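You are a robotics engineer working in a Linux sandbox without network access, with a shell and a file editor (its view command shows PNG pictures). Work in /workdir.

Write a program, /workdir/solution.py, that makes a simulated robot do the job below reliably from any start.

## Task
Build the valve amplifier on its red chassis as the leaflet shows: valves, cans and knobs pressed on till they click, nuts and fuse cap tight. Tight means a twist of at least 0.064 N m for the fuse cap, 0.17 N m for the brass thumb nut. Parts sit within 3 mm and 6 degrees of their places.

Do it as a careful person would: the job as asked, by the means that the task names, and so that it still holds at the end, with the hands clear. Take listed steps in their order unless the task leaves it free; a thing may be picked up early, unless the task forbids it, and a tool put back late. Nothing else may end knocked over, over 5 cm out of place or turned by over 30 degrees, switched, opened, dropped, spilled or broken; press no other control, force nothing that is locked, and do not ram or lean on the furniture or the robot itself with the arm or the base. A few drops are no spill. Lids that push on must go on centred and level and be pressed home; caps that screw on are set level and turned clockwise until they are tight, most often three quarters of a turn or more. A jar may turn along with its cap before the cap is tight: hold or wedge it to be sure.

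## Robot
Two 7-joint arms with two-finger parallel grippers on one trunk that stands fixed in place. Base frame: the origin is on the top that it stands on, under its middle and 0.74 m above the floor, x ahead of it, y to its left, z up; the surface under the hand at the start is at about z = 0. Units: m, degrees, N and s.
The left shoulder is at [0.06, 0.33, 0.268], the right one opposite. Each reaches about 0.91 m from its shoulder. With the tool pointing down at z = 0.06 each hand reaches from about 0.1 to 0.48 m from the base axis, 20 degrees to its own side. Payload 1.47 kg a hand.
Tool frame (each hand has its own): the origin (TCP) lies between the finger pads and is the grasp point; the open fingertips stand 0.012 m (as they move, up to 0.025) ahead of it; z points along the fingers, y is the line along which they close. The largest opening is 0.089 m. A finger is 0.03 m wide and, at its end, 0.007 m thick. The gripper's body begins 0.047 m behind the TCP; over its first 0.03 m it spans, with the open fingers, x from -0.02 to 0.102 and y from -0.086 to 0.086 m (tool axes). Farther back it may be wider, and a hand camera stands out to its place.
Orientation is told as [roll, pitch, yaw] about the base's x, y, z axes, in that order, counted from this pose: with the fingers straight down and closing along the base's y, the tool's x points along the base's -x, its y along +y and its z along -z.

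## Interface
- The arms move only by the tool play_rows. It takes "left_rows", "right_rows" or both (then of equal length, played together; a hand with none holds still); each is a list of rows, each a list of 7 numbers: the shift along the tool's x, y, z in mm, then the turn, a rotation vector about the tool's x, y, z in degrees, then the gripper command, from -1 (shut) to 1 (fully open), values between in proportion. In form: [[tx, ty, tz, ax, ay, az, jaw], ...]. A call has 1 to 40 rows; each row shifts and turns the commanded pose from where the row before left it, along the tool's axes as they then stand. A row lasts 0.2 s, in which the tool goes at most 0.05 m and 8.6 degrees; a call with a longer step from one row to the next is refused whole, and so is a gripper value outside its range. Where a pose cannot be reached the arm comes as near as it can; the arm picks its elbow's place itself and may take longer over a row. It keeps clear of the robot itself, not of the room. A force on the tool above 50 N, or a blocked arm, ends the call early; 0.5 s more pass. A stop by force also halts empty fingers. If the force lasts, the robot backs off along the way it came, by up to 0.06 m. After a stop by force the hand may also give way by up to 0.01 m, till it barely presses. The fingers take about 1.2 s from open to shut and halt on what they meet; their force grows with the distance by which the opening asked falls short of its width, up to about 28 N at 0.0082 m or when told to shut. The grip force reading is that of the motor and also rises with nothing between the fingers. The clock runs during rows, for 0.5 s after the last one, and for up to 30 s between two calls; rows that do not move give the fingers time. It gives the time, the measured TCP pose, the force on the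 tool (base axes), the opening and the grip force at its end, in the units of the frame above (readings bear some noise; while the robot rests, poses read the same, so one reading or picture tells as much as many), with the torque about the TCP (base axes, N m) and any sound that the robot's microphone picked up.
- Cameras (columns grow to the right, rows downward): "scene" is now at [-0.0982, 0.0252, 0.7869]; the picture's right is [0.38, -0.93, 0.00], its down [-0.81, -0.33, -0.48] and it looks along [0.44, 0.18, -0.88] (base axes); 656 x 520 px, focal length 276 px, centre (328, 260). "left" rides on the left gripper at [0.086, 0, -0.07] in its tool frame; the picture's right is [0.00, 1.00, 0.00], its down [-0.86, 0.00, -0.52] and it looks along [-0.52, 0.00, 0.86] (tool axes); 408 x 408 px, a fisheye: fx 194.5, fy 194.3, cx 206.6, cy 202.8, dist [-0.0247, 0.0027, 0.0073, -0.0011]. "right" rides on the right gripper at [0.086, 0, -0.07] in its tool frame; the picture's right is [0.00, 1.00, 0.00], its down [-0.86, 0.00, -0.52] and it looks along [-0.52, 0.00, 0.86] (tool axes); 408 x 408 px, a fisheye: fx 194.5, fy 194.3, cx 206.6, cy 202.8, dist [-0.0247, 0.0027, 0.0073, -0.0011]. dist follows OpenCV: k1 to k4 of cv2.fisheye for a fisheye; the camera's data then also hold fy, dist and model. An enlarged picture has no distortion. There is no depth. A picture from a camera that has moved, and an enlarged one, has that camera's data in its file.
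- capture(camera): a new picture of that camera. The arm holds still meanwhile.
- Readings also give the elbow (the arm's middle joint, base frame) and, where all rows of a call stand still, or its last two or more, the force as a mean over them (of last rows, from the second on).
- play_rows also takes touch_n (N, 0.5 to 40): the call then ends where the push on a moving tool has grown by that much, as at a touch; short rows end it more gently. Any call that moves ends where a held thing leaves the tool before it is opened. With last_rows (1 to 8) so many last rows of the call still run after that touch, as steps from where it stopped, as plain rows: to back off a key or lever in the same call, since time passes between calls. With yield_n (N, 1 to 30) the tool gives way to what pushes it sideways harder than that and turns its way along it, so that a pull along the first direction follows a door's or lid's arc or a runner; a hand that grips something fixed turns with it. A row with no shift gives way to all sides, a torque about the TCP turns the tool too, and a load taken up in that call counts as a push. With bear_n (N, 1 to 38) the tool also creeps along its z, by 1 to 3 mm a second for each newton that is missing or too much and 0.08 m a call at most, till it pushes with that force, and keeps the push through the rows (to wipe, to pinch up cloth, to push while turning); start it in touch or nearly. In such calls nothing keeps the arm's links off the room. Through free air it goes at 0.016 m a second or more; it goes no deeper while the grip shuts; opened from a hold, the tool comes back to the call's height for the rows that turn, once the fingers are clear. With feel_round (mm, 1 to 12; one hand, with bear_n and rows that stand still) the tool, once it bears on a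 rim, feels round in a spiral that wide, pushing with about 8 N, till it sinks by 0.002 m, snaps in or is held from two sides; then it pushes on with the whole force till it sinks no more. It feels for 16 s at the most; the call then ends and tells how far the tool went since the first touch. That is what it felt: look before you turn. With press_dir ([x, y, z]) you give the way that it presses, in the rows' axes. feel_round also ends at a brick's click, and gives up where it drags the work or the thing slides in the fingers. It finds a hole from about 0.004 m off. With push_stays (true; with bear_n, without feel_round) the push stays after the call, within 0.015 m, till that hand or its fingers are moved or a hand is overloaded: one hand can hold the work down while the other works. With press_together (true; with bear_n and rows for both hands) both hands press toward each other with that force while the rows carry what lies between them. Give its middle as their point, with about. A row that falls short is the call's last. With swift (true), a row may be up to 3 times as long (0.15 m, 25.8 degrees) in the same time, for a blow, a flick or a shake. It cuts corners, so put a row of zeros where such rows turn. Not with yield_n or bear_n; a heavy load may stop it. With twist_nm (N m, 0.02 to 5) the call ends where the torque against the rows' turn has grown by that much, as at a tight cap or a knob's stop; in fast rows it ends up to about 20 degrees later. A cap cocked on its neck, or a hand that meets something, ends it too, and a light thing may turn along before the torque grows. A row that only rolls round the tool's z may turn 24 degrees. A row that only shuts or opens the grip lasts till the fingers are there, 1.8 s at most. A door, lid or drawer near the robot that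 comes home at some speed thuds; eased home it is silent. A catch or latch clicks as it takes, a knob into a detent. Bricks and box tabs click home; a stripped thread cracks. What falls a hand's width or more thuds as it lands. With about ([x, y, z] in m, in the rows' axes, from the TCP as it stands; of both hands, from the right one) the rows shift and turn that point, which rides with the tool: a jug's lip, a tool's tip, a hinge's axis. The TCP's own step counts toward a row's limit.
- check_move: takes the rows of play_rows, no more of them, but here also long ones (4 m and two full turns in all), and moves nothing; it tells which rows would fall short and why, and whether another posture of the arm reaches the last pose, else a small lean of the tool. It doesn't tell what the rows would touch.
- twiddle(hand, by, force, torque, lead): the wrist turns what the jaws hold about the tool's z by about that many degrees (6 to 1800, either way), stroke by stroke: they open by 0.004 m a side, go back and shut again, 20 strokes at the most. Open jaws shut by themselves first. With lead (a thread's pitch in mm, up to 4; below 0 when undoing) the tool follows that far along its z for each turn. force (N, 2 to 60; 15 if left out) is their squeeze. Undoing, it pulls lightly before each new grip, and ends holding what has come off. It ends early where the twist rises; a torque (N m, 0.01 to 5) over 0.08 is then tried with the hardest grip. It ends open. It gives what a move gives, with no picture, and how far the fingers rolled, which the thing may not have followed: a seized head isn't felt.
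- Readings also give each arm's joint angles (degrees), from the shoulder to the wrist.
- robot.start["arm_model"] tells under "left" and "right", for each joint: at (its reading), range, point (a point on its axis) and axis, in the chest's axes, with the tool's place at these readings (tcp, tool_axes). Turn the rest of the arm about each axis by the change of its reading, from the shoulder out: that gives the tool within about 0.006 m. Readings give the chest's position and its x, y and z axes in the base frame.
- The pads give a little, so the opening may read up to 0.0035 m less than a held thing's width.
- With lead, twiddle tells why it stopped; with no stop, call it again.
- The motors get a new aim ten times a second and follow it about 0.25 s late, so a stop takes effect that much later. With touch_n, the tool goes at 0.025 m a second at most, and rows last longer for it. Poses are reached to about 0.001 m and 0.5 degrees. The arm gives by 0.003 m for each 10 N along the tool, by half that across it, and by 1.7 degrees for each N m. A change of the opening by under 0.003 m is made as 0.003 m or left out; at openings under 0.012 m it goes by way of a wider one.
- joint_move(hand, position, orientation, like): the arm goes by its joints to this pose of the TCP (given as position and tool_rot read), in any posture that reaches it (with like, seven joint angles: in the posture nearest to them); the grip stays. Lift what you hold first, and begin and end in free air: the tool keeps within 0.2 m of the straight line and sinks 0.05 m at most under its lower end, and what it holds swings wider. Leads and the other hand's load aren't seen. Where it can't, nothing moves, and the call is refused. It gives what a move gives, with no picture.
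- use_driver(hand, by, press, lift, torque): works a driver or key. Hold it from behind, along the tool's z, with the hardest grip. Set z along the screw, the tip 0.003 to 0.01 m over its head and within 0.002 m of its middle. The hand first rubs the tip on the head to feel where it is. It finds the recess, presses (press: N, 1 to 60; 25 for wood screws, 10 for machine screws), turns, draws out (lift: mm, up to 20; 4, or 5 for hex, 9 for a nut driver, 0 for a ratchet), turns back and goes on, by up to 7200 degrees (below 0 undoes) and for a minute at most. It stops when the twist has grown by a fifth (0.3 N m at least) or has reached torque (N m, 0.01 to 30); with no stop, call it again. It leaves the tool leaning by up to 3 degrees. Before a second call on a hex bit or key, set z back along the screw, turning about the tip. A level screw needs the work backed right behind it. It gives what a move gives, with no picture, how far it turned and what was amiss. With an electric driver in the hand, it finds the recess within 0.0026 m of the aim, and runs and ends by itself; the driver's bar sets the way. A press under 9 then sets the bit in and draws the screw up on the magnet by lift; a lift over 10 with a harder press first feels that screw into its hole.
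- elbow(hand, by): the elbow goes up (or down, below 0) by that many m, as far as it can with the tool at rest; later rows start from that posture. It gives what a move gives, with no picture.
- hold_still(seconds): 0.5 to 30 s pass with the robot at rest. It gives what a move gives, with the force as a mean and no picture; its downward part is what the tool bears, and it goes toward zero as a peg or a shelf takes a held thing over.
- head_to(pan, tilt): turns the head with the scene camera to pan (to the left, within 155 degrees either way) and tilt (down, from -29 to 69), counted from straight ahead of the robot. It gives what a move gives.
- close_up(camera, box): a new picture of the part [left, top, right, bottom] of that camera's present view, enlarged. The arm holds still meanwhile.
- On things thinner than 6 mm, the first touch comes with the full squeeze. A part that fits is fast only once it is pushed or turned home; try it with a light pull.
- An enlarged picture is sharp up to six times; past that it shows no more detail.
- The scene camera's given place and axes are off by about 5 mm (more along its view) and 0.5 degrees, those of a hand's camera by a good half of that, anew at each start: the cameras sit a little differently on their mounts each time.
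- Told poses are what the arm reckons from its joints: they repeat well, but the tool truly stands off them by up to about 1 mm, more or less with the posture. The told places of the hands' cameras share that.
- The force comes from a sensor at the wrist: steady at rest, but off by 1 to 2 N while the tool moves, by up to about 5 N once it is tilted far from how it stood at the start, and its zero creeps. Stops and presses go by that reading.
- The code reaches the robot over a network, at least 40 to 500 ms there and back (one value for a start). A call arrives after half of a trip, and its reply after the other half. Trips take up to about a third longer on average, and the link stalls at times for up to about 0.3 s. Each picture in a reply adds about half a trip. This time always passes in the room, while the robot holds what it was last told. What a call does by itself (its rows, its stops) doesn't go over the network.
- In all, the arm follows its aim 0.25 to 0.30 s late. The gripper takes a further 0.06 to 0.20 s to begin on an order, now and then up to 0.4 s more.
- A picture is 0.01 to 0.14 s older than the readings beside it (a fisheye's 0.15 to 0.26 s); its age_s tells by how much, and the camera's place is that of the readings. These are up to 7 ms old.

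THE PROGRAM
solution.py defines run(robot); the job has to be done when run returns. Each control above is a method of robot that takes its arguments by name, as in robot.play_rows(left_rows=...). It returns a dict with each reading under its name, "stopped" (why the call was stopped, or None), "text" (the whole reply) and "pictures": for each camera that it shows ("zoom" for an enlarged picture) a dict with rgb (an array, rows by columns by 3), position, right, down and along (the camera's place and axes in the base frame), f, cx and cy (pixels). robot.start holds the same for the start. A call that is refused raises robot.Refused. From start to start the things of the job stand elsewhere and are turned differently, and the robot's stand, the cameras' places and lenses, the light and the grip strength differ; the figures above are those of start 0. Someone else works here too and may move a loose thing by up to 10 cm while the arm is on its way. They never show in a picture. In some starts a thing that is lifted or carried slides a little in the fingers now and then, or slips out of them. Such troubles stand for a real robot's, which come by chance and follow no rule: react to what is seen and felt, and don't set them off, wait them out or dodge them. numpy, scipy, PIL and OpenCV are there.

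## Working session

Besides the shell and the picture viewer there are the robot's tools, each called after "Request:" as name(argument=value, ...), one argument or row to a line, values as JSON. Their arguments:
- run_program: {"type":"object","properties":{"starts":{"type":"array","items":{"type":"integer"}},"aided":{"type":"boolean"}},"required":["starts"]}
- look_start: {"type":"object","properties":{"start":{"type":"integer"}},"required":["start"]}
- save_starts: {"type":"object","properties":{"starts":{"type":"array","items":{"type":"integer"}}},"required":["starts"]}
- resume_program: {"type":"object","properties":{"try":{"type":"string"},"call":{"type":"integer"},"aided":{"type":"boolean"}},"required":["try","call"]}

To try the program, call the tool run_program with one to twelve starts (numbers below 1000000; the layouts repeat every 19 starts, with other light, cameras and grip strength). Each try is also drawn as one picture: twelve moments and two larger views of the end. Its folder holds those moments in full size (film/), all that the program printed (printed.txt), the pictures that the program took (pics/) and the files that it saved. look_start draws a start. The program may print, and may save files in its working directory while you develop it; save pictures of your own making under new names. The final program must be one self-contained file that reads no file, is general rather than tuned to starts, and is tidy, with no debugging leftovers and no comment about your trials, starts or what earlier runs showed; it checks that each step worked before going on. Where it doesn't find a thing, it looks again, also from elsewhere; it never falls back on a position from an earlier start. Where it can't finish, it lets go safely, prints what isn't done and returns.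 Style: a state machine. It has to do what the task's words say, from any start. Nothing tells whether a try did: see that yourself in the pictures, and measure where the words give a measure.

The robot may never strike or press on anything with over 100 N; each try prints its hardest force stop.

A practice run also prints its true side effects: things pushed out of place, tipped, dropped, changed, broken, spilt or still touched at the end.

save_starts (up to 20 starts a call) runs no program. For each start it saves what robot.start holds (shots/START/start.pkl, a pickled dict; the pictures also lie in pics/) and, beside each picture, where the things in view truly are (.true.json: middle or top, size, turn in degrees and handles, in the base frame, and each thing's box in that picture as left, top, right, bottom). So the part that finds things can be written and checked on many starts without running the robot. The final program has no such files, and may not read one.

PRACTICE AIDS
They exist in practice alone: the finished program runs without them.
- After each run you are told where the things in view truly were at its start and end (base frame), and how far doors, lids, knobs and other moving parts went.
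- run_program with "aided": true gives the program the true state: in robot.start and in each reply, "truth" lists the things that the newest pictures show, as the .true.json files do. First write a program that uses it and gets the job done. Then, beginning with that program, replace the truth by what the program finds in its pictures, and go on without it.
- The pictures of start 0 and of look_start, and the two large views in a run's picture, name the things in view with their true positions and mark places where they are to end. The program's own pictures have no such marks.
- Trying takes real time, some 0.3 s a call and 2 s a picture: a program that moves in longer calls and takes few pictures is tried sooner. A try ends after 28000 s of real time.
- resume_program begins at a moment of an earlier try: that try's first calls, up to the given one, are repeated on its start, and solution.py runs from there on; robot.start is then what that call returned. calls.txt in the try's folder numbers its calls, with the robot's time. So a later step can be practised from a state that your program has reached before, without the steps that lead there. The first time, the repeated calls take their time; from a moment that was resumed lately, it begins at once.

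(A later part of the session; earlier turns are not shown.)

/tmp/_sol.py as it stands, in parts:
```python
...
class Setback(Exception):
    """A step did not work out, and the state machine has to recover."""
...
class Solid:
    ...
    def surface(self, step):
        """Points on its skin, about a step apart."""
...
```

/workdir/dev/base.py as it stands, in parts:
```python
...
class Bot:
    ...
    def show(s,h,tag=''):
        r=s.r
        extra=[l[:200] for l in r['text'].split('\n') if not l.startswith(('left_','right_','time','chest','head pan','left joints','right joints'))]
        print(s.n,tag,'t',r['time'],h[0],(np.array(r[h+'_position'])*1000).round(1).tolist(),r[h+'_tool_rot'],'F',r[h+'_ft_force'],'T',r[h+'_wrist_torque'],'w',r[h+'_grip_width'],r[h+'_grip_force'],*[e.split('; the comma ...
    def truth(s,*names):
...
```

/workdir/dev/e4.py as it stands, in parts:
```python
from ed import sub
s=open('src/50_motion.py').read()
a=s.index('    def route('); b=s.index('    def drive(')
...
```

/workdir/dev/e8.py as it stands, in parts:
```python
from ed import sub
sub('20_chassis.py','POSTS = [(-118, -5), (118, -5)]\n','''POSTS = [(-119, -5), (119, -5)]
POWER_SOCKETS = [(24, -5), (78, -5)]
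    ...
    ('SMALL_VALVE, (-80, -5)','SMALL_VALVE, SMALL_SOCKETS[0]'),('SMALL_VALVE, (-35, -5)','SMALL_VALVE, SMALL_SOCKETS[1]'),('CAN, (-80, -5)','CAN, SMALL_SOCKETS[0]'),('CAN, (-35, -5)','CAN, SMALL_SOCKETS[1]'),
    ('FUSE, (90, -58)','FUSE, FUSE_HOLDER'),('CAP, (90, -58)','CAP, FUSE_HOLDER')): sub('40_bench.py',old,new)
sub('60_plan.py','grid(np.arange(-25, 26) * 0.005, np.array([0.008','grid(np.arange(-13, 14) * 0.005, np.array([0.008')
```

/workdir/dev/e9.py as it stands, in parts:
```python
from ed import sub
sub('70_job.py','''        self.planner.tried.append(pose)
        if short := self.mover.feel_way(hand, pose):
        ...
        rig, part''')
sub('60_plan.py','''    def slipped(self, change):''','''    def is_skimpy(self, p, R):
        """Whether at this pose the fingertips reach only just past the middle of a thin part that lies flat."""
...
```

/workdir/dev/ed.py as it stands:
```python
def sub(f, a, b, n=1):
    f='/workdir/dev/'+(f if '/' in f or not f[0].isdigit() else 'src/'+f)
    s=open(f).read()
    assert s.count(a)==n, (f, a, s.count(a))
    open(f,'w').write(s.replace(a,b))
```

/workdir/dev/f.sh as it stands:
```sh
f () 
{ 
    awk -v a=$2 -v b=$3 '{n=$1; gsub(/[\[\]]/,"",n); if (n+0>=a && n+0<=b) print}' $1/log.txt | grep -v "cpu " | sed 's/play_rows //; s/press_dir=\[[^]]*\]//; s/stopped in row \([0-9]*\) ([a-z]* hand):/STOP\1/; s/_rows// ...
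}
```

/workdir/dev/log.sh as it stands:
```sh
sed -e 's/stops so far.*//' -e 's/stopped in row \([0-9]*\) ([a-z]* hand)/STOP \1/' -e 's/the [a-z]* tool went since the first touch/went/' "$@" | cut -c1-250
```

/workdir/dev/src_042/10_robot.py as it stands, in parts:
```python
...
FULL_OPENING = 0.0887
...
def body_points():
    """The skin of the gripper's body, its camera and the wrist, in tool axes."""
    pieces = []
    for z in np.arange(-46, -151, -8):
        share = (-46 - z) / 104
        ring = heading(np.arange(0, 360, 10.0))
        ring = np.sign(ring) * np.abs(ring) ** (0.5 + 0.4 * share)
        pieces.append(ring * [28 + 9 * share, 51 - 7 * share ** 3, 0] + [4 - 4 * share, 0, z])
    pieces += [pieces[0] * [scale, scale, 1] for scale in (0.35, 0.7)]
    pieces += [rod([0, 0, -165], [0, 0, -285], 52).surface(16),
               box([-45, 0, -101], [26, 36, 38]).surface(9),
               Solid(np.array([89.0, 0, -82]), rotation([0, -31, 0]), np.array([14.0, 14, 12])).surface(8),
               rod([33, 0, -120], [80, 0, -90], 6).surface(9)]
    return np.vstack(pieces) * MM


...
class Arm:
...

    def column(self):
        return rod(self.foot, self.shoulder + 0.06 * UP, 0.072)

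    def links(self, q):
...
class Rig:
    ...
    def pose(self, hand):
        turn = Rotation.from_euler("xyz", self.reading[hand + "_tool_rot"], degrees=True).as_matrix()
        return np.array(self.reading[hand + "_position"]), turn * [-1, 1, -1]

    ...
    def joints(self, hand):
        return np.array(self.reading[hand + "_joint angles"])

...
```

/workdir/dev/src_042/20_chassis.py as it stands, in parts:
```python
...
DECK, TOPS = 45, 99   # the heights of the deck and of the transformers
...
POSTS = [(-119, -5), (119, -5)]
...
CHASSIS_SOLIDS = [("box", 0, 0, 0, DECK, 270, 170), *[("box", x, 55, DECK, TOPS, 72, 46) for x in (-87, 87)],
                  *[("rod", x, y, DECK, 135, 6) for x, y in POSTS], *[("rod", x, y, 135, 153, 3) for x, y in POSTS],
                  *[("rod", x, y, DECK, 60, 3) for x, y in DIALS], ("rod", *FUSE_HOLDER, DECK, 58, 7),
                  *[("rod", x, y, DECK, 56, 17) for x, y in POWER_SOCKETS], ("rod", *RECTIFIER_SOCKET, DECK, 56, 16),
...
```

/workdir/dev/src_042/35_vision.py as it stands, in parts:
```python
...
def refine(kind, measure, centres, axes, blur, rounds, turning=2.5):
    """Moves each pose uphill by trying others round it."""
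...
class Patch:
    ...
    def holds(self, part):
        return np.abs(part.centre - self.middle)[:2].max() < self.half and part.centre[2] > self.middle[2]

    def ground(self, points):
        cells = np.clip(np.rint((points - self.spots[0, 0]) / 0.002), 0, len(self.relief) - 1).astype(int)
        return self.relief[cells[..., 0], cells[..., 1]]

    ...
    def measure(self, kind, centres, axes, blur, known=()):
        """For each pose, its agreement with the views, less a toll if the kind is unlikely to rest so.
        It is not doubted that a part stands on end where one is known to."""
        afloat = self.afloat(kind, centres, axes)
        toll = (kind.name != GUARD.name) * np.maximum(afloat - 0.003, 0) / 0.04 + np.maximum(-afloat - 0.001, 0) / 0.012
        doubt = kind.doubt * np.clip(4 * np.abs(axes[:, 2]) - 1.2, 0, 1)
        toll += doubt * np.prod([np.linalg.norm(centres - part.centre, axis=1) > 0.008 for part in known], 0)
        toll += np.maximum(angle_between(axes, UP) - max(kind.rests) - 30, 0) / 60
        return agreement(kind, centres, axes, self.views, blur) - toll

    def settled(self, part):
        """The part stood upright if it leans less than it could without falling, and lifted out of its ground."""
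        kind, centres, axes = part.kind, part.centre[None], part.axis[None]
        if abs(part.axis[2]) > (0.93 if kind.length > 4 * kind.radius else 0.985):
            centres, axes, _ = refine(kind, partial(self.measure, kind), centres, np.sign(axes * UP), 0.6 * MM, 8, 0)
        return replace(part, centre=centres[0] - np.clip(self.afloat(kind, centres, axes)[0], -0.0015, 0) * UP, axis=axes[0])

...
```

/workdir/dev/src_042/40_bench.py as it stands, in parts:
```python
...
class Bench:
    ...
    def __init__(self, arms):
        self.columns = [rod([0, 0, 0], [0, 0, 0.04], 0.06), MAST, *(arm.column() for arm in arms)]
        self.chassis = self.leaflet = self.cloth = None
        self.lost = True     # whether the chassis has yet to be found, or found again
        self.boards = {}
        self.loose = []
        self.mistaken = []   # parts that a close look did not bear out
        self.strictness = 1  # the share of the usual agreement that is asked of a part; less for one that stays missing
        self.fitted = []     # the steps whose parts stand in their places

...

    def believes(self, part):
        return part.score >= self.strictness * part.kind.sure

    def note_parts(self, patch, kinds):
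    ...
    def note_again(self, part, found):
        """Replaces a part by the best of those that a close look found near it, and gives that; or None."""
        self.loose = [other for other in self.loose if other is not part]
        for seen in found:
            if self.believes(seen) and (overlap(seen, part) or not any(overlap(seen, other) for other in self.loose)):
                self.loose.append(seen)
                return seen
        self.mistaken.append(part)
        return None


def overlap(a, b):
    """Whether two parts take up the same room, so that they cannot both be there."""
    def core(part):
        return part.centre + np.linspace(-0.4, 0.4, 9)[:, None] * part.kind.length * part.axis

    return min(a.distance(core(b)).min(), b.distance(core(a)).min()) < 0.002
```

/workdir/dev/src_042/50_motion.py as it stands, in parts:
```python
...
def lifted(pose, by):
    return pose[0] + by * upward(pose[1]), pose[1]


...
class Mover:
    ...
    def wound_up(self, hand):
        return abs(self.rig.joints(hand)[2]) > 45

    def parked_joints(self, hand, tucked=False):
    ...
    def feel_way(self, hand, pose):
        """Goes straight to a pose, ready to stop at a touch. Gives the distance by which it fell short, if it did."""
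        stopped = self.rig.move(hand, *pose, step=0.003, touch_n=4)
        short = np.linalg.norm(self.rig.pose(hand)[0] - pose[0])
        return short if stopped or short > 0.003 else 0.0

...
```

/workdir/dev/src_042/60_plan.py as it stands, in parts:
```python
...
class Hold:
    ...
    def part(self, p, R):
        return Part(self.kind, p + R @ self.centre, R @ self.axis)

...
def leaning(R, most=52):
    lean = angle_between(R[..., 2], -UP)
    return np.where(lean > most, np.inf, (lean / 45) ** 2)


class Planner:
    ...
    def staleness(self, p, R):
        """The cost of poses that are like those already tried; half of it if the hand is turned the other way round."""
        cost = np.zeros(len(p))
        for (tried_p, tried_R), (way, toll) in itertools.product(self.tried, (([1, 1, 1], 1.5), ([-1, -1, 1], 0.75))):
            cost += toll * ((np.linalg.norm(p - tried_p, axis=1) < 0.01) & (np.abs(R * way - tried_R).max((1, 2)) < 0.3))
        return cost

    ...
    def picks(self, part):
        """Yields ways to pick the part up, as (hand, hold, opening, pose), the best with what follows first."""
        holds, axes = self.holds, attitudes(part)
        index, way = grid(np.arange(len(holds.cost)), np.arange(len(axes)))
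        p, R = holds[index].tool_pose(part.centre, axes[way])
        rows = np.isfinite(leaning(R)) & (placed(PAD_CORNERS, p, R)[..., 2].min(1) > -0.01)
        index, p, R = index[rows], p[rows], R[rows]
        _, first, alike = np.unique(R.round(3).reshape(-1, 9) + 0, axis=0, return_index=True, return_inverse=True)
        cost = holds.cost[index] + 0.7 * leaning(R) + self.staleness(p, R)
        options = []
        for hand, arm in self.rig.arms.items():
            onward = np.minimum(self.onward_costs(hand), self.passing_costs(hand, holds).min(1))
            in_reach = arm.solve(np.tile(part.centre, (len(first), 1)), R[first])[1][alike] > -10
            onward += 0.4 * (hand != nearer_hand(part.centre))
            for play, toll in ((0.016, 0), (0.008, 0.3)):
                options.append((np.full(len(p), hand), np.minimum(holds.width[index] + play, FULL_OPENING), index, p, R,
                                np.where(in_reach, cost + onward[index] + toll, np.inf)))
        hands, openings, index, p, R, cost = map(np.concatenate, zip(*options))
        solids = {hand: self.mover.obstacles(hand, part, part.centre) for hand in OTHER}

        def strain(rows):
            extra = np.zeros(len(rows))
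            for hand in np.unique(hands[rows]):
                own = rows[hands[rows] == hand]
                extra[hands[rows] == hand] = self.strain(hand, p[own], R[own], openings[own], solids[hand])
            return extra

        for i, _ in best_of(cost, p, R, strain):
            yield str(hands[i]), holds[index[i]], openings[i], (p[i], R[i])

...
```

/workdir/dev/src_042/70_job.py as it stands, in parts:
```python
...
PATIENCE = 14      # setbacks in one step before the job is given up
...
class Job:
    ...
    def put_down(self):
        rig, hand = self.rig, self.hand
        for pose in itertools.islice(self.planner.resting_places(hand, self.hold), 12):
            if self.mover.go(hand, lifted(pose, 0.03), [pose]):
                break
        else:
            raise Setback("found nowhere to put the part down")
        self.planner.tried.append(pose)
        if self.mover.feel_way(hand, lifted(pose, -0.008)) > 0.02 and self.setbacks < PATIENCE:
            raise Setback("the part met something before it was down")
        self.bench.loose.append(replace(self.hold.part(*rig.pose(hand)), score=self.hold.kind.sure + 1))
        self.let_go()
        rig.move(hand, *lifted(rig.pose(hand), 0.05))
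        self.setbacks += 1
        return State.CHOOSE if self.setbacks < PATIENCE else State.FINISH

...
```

View /workdir/runs/044_start393/film.png

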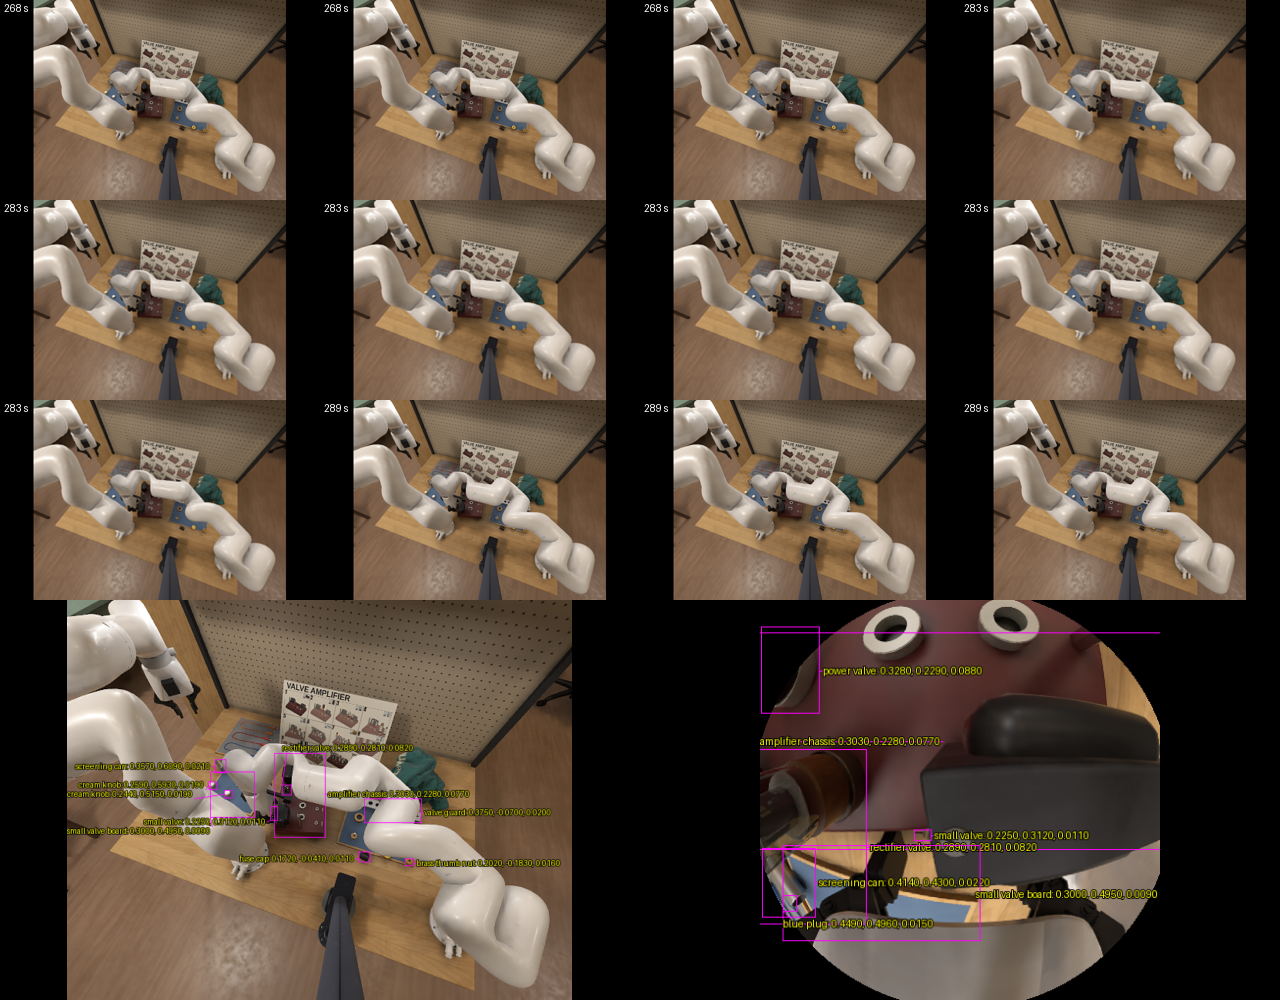

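```bash
cd /workdir/runs; . ../dev/f.sh; g(){ f $1 $2 $3 330 | grep "touch_n\|INSPECT [a-z ]* \[\|SETBACK\|phi\|STOP\|end" | sed 's/T\[[^]]*\]//; s/the force on the tool//; s/stops so far.*N STOP/STOP/;s/stops so far.*//' | tr -s ' ' | cut -c1-175; }; g 042_start380 196 240; echo; g 042_start380 920 945; echo; g 042_start380 990 1040; echo; grep -m1 "stops so far" 042_start380/log.txt | cut -c1-330; echo 394; g 042_start394 815 850; echo 391; g 042_start391 720 730; echo 396; g 042_start396 162 171
```

```text
 [202] INSPECT small valve [336. 412.8 18.7] -> [336.8 411.9 19.4] [0.26, -0.96, -0.0] s1.17 err[ 0.8 -0.1 0.4] tilt 90/90
205 303.9 left=10 touch_n=4 L [343.2,387.9,54.9] [-0.1,44.9,-74.8] F[0.2,-0.2,0.4] w36.4/0.1 q[-33,8,47,149,-49,64,158] STOP7 changed by as much as was asked
 [205] SETBACK the fingers met something on their way to the part
 [212] INSPECT small valve [336.8 411.9 19.4] -> [336.4 412. 19.3] [0.26, -0.97, -0.0] s1.16 err[0.4 0. 0.3] tilt 90/90
215 316.9 left=10 touch_n=4 L [343.6,388.5,54.5] [0.4,44.9,-74.7] F[0.5,-0.5,0.7] w36.4/0.0 q[-55,15,69,149,-56,70,163] STOP7 changed by as much as was asked
 [215] SETBACK the fingers met something on their way to the part
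 [222] INSPECT small valve [336.4 412. 19.3] -> [336.7 412.2 19.3] [0.27, -0.96, 0.0] s1.16 err[0.7 0.2 0.3] tilt 90/90
225 329.4 left=10 touch_n=4 L [343.6,388.9,54.3] [0.2,44.7,-74.1] F[0.0,-0.4,0.0] w36.4/0.1 q[-86,-24,102,152,-21,48,136] STOP7 passed its limit at 50 N (the readings are from
 [225] SETBACK the fingers met something on their way to the part

 [928] INSPECT knob [212.1 372.1 12.4] -> [213.4 372.6 12.1] [-0.0, -1.0, 0.06] s1.64 err[0.4 1.6 1.1] tilt 86/86
931 1399.9 left=11 touch_n=4 L [212.8,367.3,59.2] [0.1,41.3,-89.8] F[-0.6,0.3,0.2] w39.3/0.1 q[15,-32,23,181,-27,56,143] 
 [931] SETBACK the fingers met something on their way to the part
 [938] INSPECT knob [260.8 652.6 10.1] -> [261.6 650. 9.5] [0.0, 0.0, -1.0] s1.70 err[-0.4 1. -0.5] tilt 180/180
941 1412.7 left=6 touch_n=4 L [261.7,650.1,38.5] [-0.1,0.0,-179.9] F[-1.0,0.8,0.2] w39.3/0.0 q[35,-56,-95,142,-71,61,-9] 
 [943] L phi-180[-41,-4]x-0

 [998] INSPECT knob [213.4 372.6 12.1] -> [213.6 372.3 12.1] [0.01, -1.0, 0.07] s1.68 err[0.6 1.3 1.1] tilt 86/86
1001 1526.1 left=11 touch_n=4 L [213.6,369.7,57.4] [0.0,41.5,-89.7] F[-0.9,0.4,0.4] w39.3/0.1 q[15,-30,22,181,-29,56,145] 
 [1001] SETBACK the fingers met something on their way to the part
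 [1008] INSPECT knob [213.6 372.3 12.1] -> [213.7 372.2 11.8] [-0.01, -1.0, 0.05] s1.62 err[0.7 1.2 0.8] tilt 87/86
1011 1547.8 left=12 touch_n=4 L [213.9,383.5,28.9] [-0.3,-32.9,-90.4] F[-1.7,0.7,0.2] w39.3/0.2 q[19,-66,-95,169,-54,67,81] 
 [1013] L phi-120[-30,15]x-0
1016 1560.3 left=13 touch_n=4 L [230.2,-60.1,39.3] [0.3,-30.3,0.0] F[-1.7,0.6,0.8] w22.9/27.9 q[75,12,1,140,-59,35,-53] STOP12 changed by as much as was asked
 [1026] INSPECT knob [241. -60. 21.2] -> [239.3 -58.1 21.2] [1.0, 0.05, 0.07] s1.92 err[-0.7 0.9 1.2] tilt 86/86
1029 1578.9 right=11 touch_n=4 R [219.2,-59.2,38.7] [-0.4,-4.3,3.0] F[0.7,-0.3,-0.8] w39.3/0.1 q[56,-6,4,162,-9,22,-114] 
 [1031] R phi-90[-34,-3]x-18
 [1037] HOLD phi-90[-34,-3]x-18 err[0.3 1.3 2.3] tilt 45/45 -> phi-90[-34,-3]x-18 err[ 0.3 4.4 -0.7] tilt 45/45
 [1037] SETBACK the part has slid in the fingers

225 329.4 play_rows left_rows=10 touch_n=4  L [343.6,388.9,54.3] [0.2,44.7,-74.1] F[0.0,-0.4,0.0] T[0.03,0.02,-0.01] w36.4/0.1 q[-86,-24,102,152,-21,48,136] stops so far: 1, the hardest at 50 N stopped in row 7 (left hand): the force on the tool passed its limit at 50 N (the readings are from after the stop)
394
 [825] INSPECT knob [249.9 509.4 22.9] -> [248.8 509.7 18.5] [0.0, 0.0, 1.0] s1.64 err[-0.2 -1.3 -0.5] tilt 0/0
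828 1339.4 left=10 touch_n=4 L [248.7,509.9,35.7] [0.1,-0.1,109.9] F[-0.2,-0.8,0.3] w39.7/0.0 q[26,-73,-85,164,-80,75,-61]
 [830] L phi-0[-8,29]x0
833 1350.5 left=13 touch_n=4 L [240.9,-100.5,36.7] [-0.2,-0.1,110.3] F[-0.2,-0.6,0.4] w22.3/27.4 q[85,19,-17,129,10,33,-10] STOP12 changed by as much as was asked
 [843] INSPECT knob [ 241. -100.7 19.4] -> [ 240.6 -100.1 20.1] [0.0, 0.0, 1.0] s1.70 err[-1.4 0.9 1.1] tilt 0/0
846 1368.1 right=10 touch_n=4 R [237.3,-103.9,38.2] [0.1,0.1,-130.1] F[0.3,0.8,0.2] w39.1/0.1 q[50,-10,2,166,1,24,2]
 [847] SETBACK the fingers did not close on the part as they should
391
 [724] INSPECT knob [341.3 435.3 18.4] -> [341.9 434.6 18.5] [0.0, 0.0, 1.0] s1.85 err[-0.1 -0.4 -0.5] tilt 0/0
727 1340.9 left=10 touch_n=4 L [342.2,449.0,38.4] [-0.4,-44.9,-89.8] F[-0.2,-2.4,1.0] w39.5/0.0 q[-17,18,-27,137,41,70,16]
 [728] SETBACK the fingers did not close on the part as they should
396
 [166] INSPECT small valve [273.1 561.8 18.7] -> [273.3 561.7 19.3] [0.19, -0.98, 0.0] s1.23 err[ 0.3 -1.3 -0.7] tilt 90/90
169 252.7 left=10 touch_n=4 L [269.3,582.7,38.7] [-0.1,0.2,-79.3] F[-0.4,0.3,-0.1] w36.0/0.0 q[-54,-3,4,158,0,25,50]
 [170] SETBACK the fingers did not close on the part as they should
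```

```bash
cd /workdir/dev; python - <<'E'
from ed import sub
sub('60_plan.py','''        """Yields ways to pick the part up, as (hand, hold, opening, pose), the best with what follows first."""''',
'''        """Yields ways to pick the part up, as (hand, hold, opening, pose), the best with what follows first.
        For want of room, fingers that take a long part by its ends may come down off centre and draw it in."""''')
sub('60_plan.py','''            for play, toll in ((0.016, 0), (0.008, 0.3)):
                options.append((np.full(len(p), hand), np.minimum(holds.width[index] + play, FULL_OPENING), index, p, R,
                                np.where(in_reach, cost + onward[index] + toll, np.inf)))
''','''            for play, side, toll in ((0.016, 0, 0), (0.008, 0, 0.3), (0.032, 1, 0.4), (0.032, -1, 0.4)):
                opening = np.minimum(widths + play, FULL_OPENING)
                aside = side * np.maximum((opening - widths) / 2 - 0.004, 0)
                options.append((np.full(len(p), hand), opening, index, p + aside[:, None] * R[:, :, 1], R,
                                np.where(in_reach & ((side == 0) | (widths > 0.05)), cost + onward[index] + toll, np.inf)))
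''')
sub('60_plan.py','''        cost = holds.cost[index] + 0.7 * leaning(R) + self.staleness(p, R)
''','''        cost, widths = holds.cost[index] + 0.7 * leaning(R), holds.width[index]
''')
sub('60_plan.py','''            extra = np.zeros(len(rows))
''','''            extra = self.staleness(p[rows], R[rows])
''')
sub('60_plan.py','''extra[hands[rows] == hand] = self.strain''','''extra[hands[rows] == hand] += self.strain''')
sub('10_robot.py','''    def column(self):
        return rod(self.foot, self.shoulder + 0.06 * UP, 0.072)
''','''    def column(self):
        return [rod(self.foot, self.foot + 0.09 * UP, 0.078), rod(self.foot, self.shoulder + 0.06 * UP, 0.072)]
''')
sub('40_bench.py','''MAST, *(arm.column() for arm in arms)]''','''MAST, *(solid for arm in arms for solid in arm.column())]''')
sub('10_robot.py','''rod([0, 0, -165], [0, 0, -285], 52).surface(16)''','''rod([0, 0, -165], [0, 0, -285], 52).surface(8)''')
sub('10_robot.py','''    for z in np.arange(-46, -151, -8):
        share = (-46 - z) / 104
''','''    for z in np.arange(-46, -159, -8):
        share = min((-46 - z) / 104, 1)
''')
sub('20_chassis.py','''                  *[("rod", x, y, DECK, 135, 6) for x, y in POSTS], *[("rod", x, y, 135, 153, 3) for x, y in POSTS],
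''','''                  *[("rod", x, y, DECK, 153, 6) for x, y in POSTS],
''')
sub('50_motion.py','''        return abs(self.rig.joints(hand)[2]) > 45
''','''        q = self.rig.joints(hand)
        return abs(q[2]) > 45 or q[3] > 175
''')
sub('35_vision.py','''        """The part stood upright if it leans less than it could without falling, and lifted out of its ground."""
        kind, centres, axes = part.kind, part.centre[None], part.axis[None]
        if abs(part.axis[2]) > (0.93 if kind.length > 4 * kind.radius else 0.985):
            centres, axes, _ = refine(kind, partial(self.measure, kind), centres, np.sign(axes * UP), 0.6 * MM, 8, 0)
''','''        """The part lifted out of its ground; stood upright if it shows better so, or leans less than it could without falling."""
        kind, centres, axes = part.kind, part.centre[None], part.axis[None]
        if abs(part.axis[2]) > 0.7:
            upright = centres, np.sign(axes * UP)
            for blur in (1.5, 0.6):
                *upright, scores = refine(kind, partial(self.measure, kind, known=[part]), *upright, blur * MM, 8, 0)
            if scores[0] > part.score or abs(part.axis[2]) > (0.93 if kind.length > 4 * kind.radius else 0.985):
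                centres, axes = upright
''')
sub('35_vision.py','''np.linalg.norm(centres - part.centre, axis=1) > 0.008 for part in known''','''np.linalg.norm((centres - part.centre)[:, :2], axis=1) > 0.008 for part in known''')
sub('40_bench.py','''        """Replaces a part by the best of those that a close look found near it, and gives that; or None."""
        self.loose = [other for other in self.loose if other is not part]
        for seen in found:
            if self.believes(seen) and (overlap(seen, part) or not any(overlap(seen, other) for other in self.loose)):
''','''        """Replaces a part by the best of those that a close look found near it, and gives that; or None.
        Less is asked of one that is just where a part was beyond doubt."""
        self.loose = [other for other in self.loose if other is not part]
        for seen in found:
            if (self.believes(seen, 0.85 if part.score > part.kind.sure + 0.5 else 1) if overlap(seen, part)
                    else self.believes(seen) and not any(overlap(seen, other) for other in self.loose)):
''')
sub('40_bench.py','''    def believes(self, part):
        return part.score >= self.strictness * part.kind.sure
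''','''    def believes(self, part, strictness=1):
        return part.score >= min(strictness, self.strictness) * part.kind.sure
''')
sub('70_job.py','''        if self.mover.feel_way(hand, lifted(pose, -0.008)) > 0.02 and self.setbacks < PATIENCE:
            raise Setback("the part met something before it was down")
        self.bench.loose.append(replace(self.hold.part(*rig.pose(hand)), score=self.hold.kind.sure + 1))
''','''        if self.mover.feel_way(hand, lifted(pose, -0.02)) > 0.032 and self.setbacks < PATIENCE:
            raise Setback("the part met something before it was down")
        p, R = max(pose, rig.pose(hand), key=lambda pose: pose[0][2])
        self.bench.loose.append(replace(self.hold.part(p, R), score=self.hold.kind.sure + 1))
''')
E
grep -n "fixtures\|standing()\|columns" src/*.py | cut -c1-170; cat sim.py | head -70
```

```text
src/40_bench.py:46:        self.columns = [rod([0, 0, 0], [0, 0, 0.04], 0.06), MAST, *(solid for arm in arms for solid in arm.column())]
src/40_bench.py:71:        return self.columns + self.standing(but)
src/40_bench.py:109:        _, body, *fixtures = self.standing()
src/40_bench.py:112:            return Patch(views, middle, half, [*boards, body, *fixtures], self.columns)
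src/40_bench.py:114:            return Patch(views, middle, half, [*boards, body], fixtures[:2] + self.columns)
src/40_bench.py:115:        return Patch(views, middle, half, boards, [body, *self.columns])
src/60_plan.py:164:        wrist_room = clearance(arm.forward(q)[2][:, 5], self.bench.standing()) - 0.05
from lib import *
import re
build(globals()); G=globals()
cv2.setNumThreads(1)
np.set_printoptions(precision=1,suppress=True,linewidth=200)
V=os.environ.get('V')
def hs(h): return 'end' if abs(h.axis[1])>.5 else f'phi{np.degrees(np.arctan2(h.axis[0],-h.axis[2])):.0f}[{h.pad_span()[0]*1e3:.0f},{h.pad_span()[1]*1e3:.0f}]'
class Kin(FakeRobot):
    def __init__(s,S):
        s.start=startof(S); s.r={k:v for k,v in s.start.items() if k not in('pictures','arm_model')}; s.t=0; s.n=0; s.turned=0; s.bad=[]
    def run(s,kw):
        out={}
        for h in OTHER:
            if h+'_rows' in kw:
                p,R=s.job.rig.pose(h); P=[]
                for r in kw[h+'_rows']:
                    p=p+R@np.array(r[:3])*MM; R=R@rotation(r[3:6]); P.append((p,R))
                out[h]=P,s.job.rig.arms[h].solve(*stacked(P))
        return out
    def check_move(s,**kw):
        s.t+=.3; return {'text':'fall short' if any(v[1][1].min()<-25 for v in s.run(kw).values()) else 'ok'}
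    def elbow(s,**kw): return s.r
    def joint_move(s,hand,like,position,orientation):
        if np.linalg.norm(np.array(position)-s.r[hand+'_position'])>.001: s.job.line+=' JOINTPARK'
        r=s.r=dict(s.r); r[hand+'_position']=np.array(position); r[hand+'_tool_rot']=np.array(orientation); r[hand+'_joint angles']=np.array(like); s.t+=2; return r
    def play_rows(s,**kw):
        r=s.r=dict(s.r); r['text']=''; r['stopped']=None; j=s.job; s.n+=1
        for h,(P,(q,e)) in s.run(kw).items():
            rows=np.array(kw[h+'_rows']); k=3 if kw.get('swift') else 1
            assert len(rows)<=40 and np.linalg.norm(rows[:,:3],axis=1).max()<=50*k+1e-6, rows
            roll=np.abs(rows[:,:5]).max(1)==0
            assert (np.linalg.norm(rows[:,3:6],axis=1)<=np.where(roll,max(24,8.6*k),8.6*k)).all(), rows
            p,R=P[-1]; dt=.2*len(rows)
            if 'touch_n' in kw and sys._getframe(6).f_code.co_name=='put_down' or 'touch_n' in kw and sys._getframe(7).f_code.co_name=='put_down': p=p+.008*UP
            if 'touch_n' in kw: dt=max(dt,np.linalg.norm(rows[:,:3],axis=1).sum()/25)
            if 'feel_round' in kw or kw.get('bear_n')==3: p=p-j.above_seat()*UP; r['text']='heard: snap'; dt=6; s.turned=0
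            if 'twist_nm' in kw:
                a=np.linalg.norm(rows[:,3:6],axis=1).sum(); s.angle=a if not s.turned else s.angle; s.turned+=a
                if s.turned>(1800 if j.planner.step.kind is NUT else 1050): r['stopped']='torque'
            r[h+'_position']=p; r[h+'_tool_rot']=Rotation.from_matrix(R*[-1,1,-1]).as_euler('xyz',degrees=True); r[h+'_joint angles']=q[-1]
            w=(rows[-1,6]+1)/2*FULL_OPENING
            if w==0:
                f=sys._getframe()
                while f.f_code.co_name not in('pick','pass_over','tighten') and f.f_back: f=f.f_back
                w=r[h+'_grip_width'] if r[h+'_grip_force']>5 else f.f_locals['hold'].width if 'hold' in f.f_locals else 0
                r[h+'_grip_force']=28
            else: r[h+'_grip_force']=0
            r[h+'_grip_width']=w
        s.t+=dt+.8; return r
def view(self,hand,middle,half): return None
Eyes.view=view
def inspect(self,part):
    half=part.kind.length/2+.025
    across_arm = bearing(part.centre - self.rig.arms[nearer_hand(part.centre)].foot) + 90
    azimuth = bearing(part.axis) if abs(part.axis[2]) < 0.8 and part.kind is not GUARD else across_arm
    self.views(part.centre, min(half, 0.15), azimuth, 28, max(0.22, 2 * half))
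    if abs(part.axis[2])>.975: part.axis=UP*np.sign(part.axis[2])
    return part
Eyes.inspect=inspect
Eyes.check_chassis=lambda self,hand: self.face_dials(hand,self.bench.chassis)
Eyes.check_hold=lambda self,hand,hold: hold
Job.sits=lambda self,h,z: True
Job.winds_up=lambda self,*a: True
for name in [s.name.lower() for s in State][:-1]:
    def w(self,f=getattr(Job,name),name=name):
        t=time.time(); n=len(self.to_do); nxt=f(self); o=''
        if name=='pick' and self.hold: o=f' {self.hand[0].upper()} {hs(self.hold)} lean{angle_between(self.rig.pose(self.hand)[1][:,2],-UP):.0f}'
        if name=='pass_over': o=f' {hs(self.hold)}'
        if name=='tighten': o=f' {self.hand[0].upper()} {self.rig.robot.angle:.0f} lean{angle_between(self.rig.pose(self.hand)[1][:,2],-UP):.0f}'
        if name=='fit': o=f' lean{angle_between(self.rig.pose(self.hand)[1][:,2],-UP):.0f}'
```

```bash
cd /workdir/dev; cat mk.sh; ls src src_042; wc -l src/*; diff -r src src_042 | head -200
```

```text
# usage: mk.sh 'CFG.update(...)'  -> dev build;  mk.sh final -> clean build
cd /workdir/dev
if [ "$1" = final ]; then cat src/*.py > ../solution.py; else (cat src/*.py wrap.py; echo "$1") > ../solution.py; fi
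python -c "import ast;ast.parse(open('/workdir/solution.py').read())" && wc -l ../solution.py
src:
00_head.py
10_robot.py
20_chassis.py
30_parts.py
35_vision.py
40_bench.py
50_motion.py
55_eyes.py
60_plan.py
70_job.py

src_042:
00_head.py
10_robot.py
20_chassis.py
30_parts.py
35_vision.py
40_bench.py
50_motion.py
55_eyes.py
60_plan.py
70_job.py
   146 src/00_head.py
   252 src/10_robot.py
   132 src/20_chassis.py
   214 src/30_parts.py
   259 src/35_vision.py
   153 src/40_bench.py
   268 src/50_motion.py
   138 src/55_eyes.py
   355 src/60_plan.py
   507 src/70_job.py
  2424 total
diff -r src/10_robot.py src_042/10_robot.py
34,35c34,35
<     for z in np.arange(-46, -159, -8):
<         share = min((-46 - z) / 104, 1)
---
>     for z in np.arange(-46, -151, -8):
>         share = (-46 - z) / 104
40c40
<     pieces += [rod([0, 0, -165], [0, 0, -285], 52).surface(8),
---
>     pieces += [rod([0, 0, -165], [0, 0, -285], 52).surface(16),
107c107
<         return [rod(self.foot, self.foot + 0.09 * UP, 0.078), rod(self.foot, self.shoulder + 0.06 * UP, 0.072)]
---
>         return rod(self.foot, self.shoulder + 0.06 * UP, 0.072)
diff -r src/20_chassis.py src_042/20_chassis.py
12c12
<                   *[("rod", x, y, DECK, 153, 6) for x, y in POSTS],
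---
>                   *[("rod", x, y, DECK, 135, 6) for x, y in POSTS], *[("rod", x, y, 135, 153, 3) for x, y in POSTS],
diff -r src/35_vision.py src_042/35_vision.py
192c192
<         toll += doubt * np.prod([np.linalg.norm((centres - part.centre)[:, :2], axis=1) > 0.008 for part in known], 0)
---
>         toll += doubt * np.prod([np.linalg.norm(centres - part.centre, axis=1) > 0.008 for part in known], 0)
197c197
<         """The part lifted out of its ground; stood upright if it shows better so, or leans less than it could without falling."""
---
>         """The part stood upright if it leans less than it could without falling, and lifted out of its ground."""
199,204c199,200
<         if abs(part.axis[2]) > 0.7:
<             upright = centres, np.sign(axes * UP)
<             for blur in (1.5, 0.6):
<                 *upright, scores = refine(kind, partial(self.measure, kind, known=[part]), *upright, blur * MM, 8, 0)
<             if scores[0] > part.score or abs(part.axis[2]) > (0.93 if kind.length > 4 * kind.radius else 0.985):
<                 centres, axes = upright
---
>         if abs(part.axis[2]) > (0.93 if kind.length > 4 * kind.radius else 0.985):
>             centres, axes, _ = refine(kind, partial(self.measure, kind), centres, np.sign(axes * UP), 0.6 * MM, 8, 0)
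diff -r src/40_bench.py src_042/40_bench.py
46c46
<         self.columns = [rod([0, 0, 0], [0, 0, 0.04], 0.06), MAST, *(solid for arm in arms for solid in arm.column())]
---
>         self.columns = [rod([0, 0, 0], [0, 0, 0.04], 0.06), MAST, *(arm.column() for arm in arms)]
117,118c117,118
<     def believes(self, part, strictness=1):
<         return part.score >= min(strictness, self.strictness) * part.kind.sure
---
>     def believes(self, part):
>         return part.score >= self.strictness * part.kind.sure
136,137c136
<         """Replaces a part by the best of those that a close look found near it, and gives that; or None.
<         Less is asked of one that is just where a part was beyond doubt."""
---
>         """Replaces a part by the best of those that a close look found near it, and gives that; or None."""
140,141c139
<             if (self.believes(seen, 0.85 if part.score > part.kind.sure + 0.5 else 1) if overlap(seen, part)
<                     else self.believes(seen) and not any(overlap(seen, other) for other in self.loose)):
---
>             if self.believes(seen) and (overlap(seen, part) or not any(overlap(seen, other) for other in self.loose)):
diff -r src/50_motion.py src_042/50_motion.py
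46,47c46
<         q = self.rig.joints(hand)
<         return abs(q[2]) > 45 or q[3] > 175
---
>         return abs(self.rig.joints(hand)[2]) > 45
diff -r src/60_plan.py src_042/60_plan.py
232,233c232
<         """Yields ways to pick the part up, as (hand, hold, opening, pose), the best with what follows first.
<         For want of room, fingers that take a long part by its ends may come down off centre and draw it in."""
---
>         """Yields ways to pick the part up, as (hand, hold, opening, pose), the best with what follows first."""
240c239
<         cost, widths = holds.cost[index] + 0.7 * leaning(R), holds.width[index]
---
>         cost = holds.cost[index] + 0.7 * leaning(R) + self.staleness(p, R)
246,250c245,247
<             for play, side, toll in ((0.016, 0, 0), (0.008, 0, 0.3), (0.032, 1, 0.4), (0.032, -1, 0.4)):
<                 opening = np.minimum(widths + play, FULL_OPENING)
<                 aside = side * np.maximum((opening - widths) / 2 - 0.004, 0)
<                 options.append((np.full(len(p), hand), opening, index, p + aside[:, None] * R[:, :, 1], R,
<                                 np.where(in_reach & ((side == 0) | (widths > 0.05)), cost + onward[index] + toll, np.inf)))
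---
>             for play, toll in ((0.016, 0), (0.008, 0.3)):
>                 options.append((np.full(len(p), hand), np.minimum(holds.width[index] + play, FULL_OPENING), index, p, R,
>                                 np.where(in_reach, cost + onward[index] + toll, np.inf)))
255c252
<             extra = self.staleness(p[rows], R[rows])
---
>             extra = np.zeros(len(rows))
258c255
<                 extra[hands[rows] == hand] += self.strain(hand, p[own], R[own], openings[own], solids[hand])
---
>                 extra[hands[rows] == hand] = self.strain(hand, p[own], R[own], openings[own], solids[hand])
diff -r src/70_job.py src_042/70_job.py
262c262
<         if self.mover.feel_way(hand, lifted(pose, -0.02)) > 0.032 and self.setbacks < PATIENCE:
---
>         if self.mover.feel_way(hand, lifted(pose, -0.008)) > 0.02 and self.setbacks < PATIENCE:
264,265c264
<         p, R = max(pose, rig.pose(hand), key=lambda pose: pose[0][2])
<         self.bench.loose.append(replace(self.hold.part(p, R), score=self.hold.kind.sure + 1))
---
>         self.bench.loose.append(replace(self.hold.part(*rig.pose(hand)), score=self.hold.kind.sure + 1))
```

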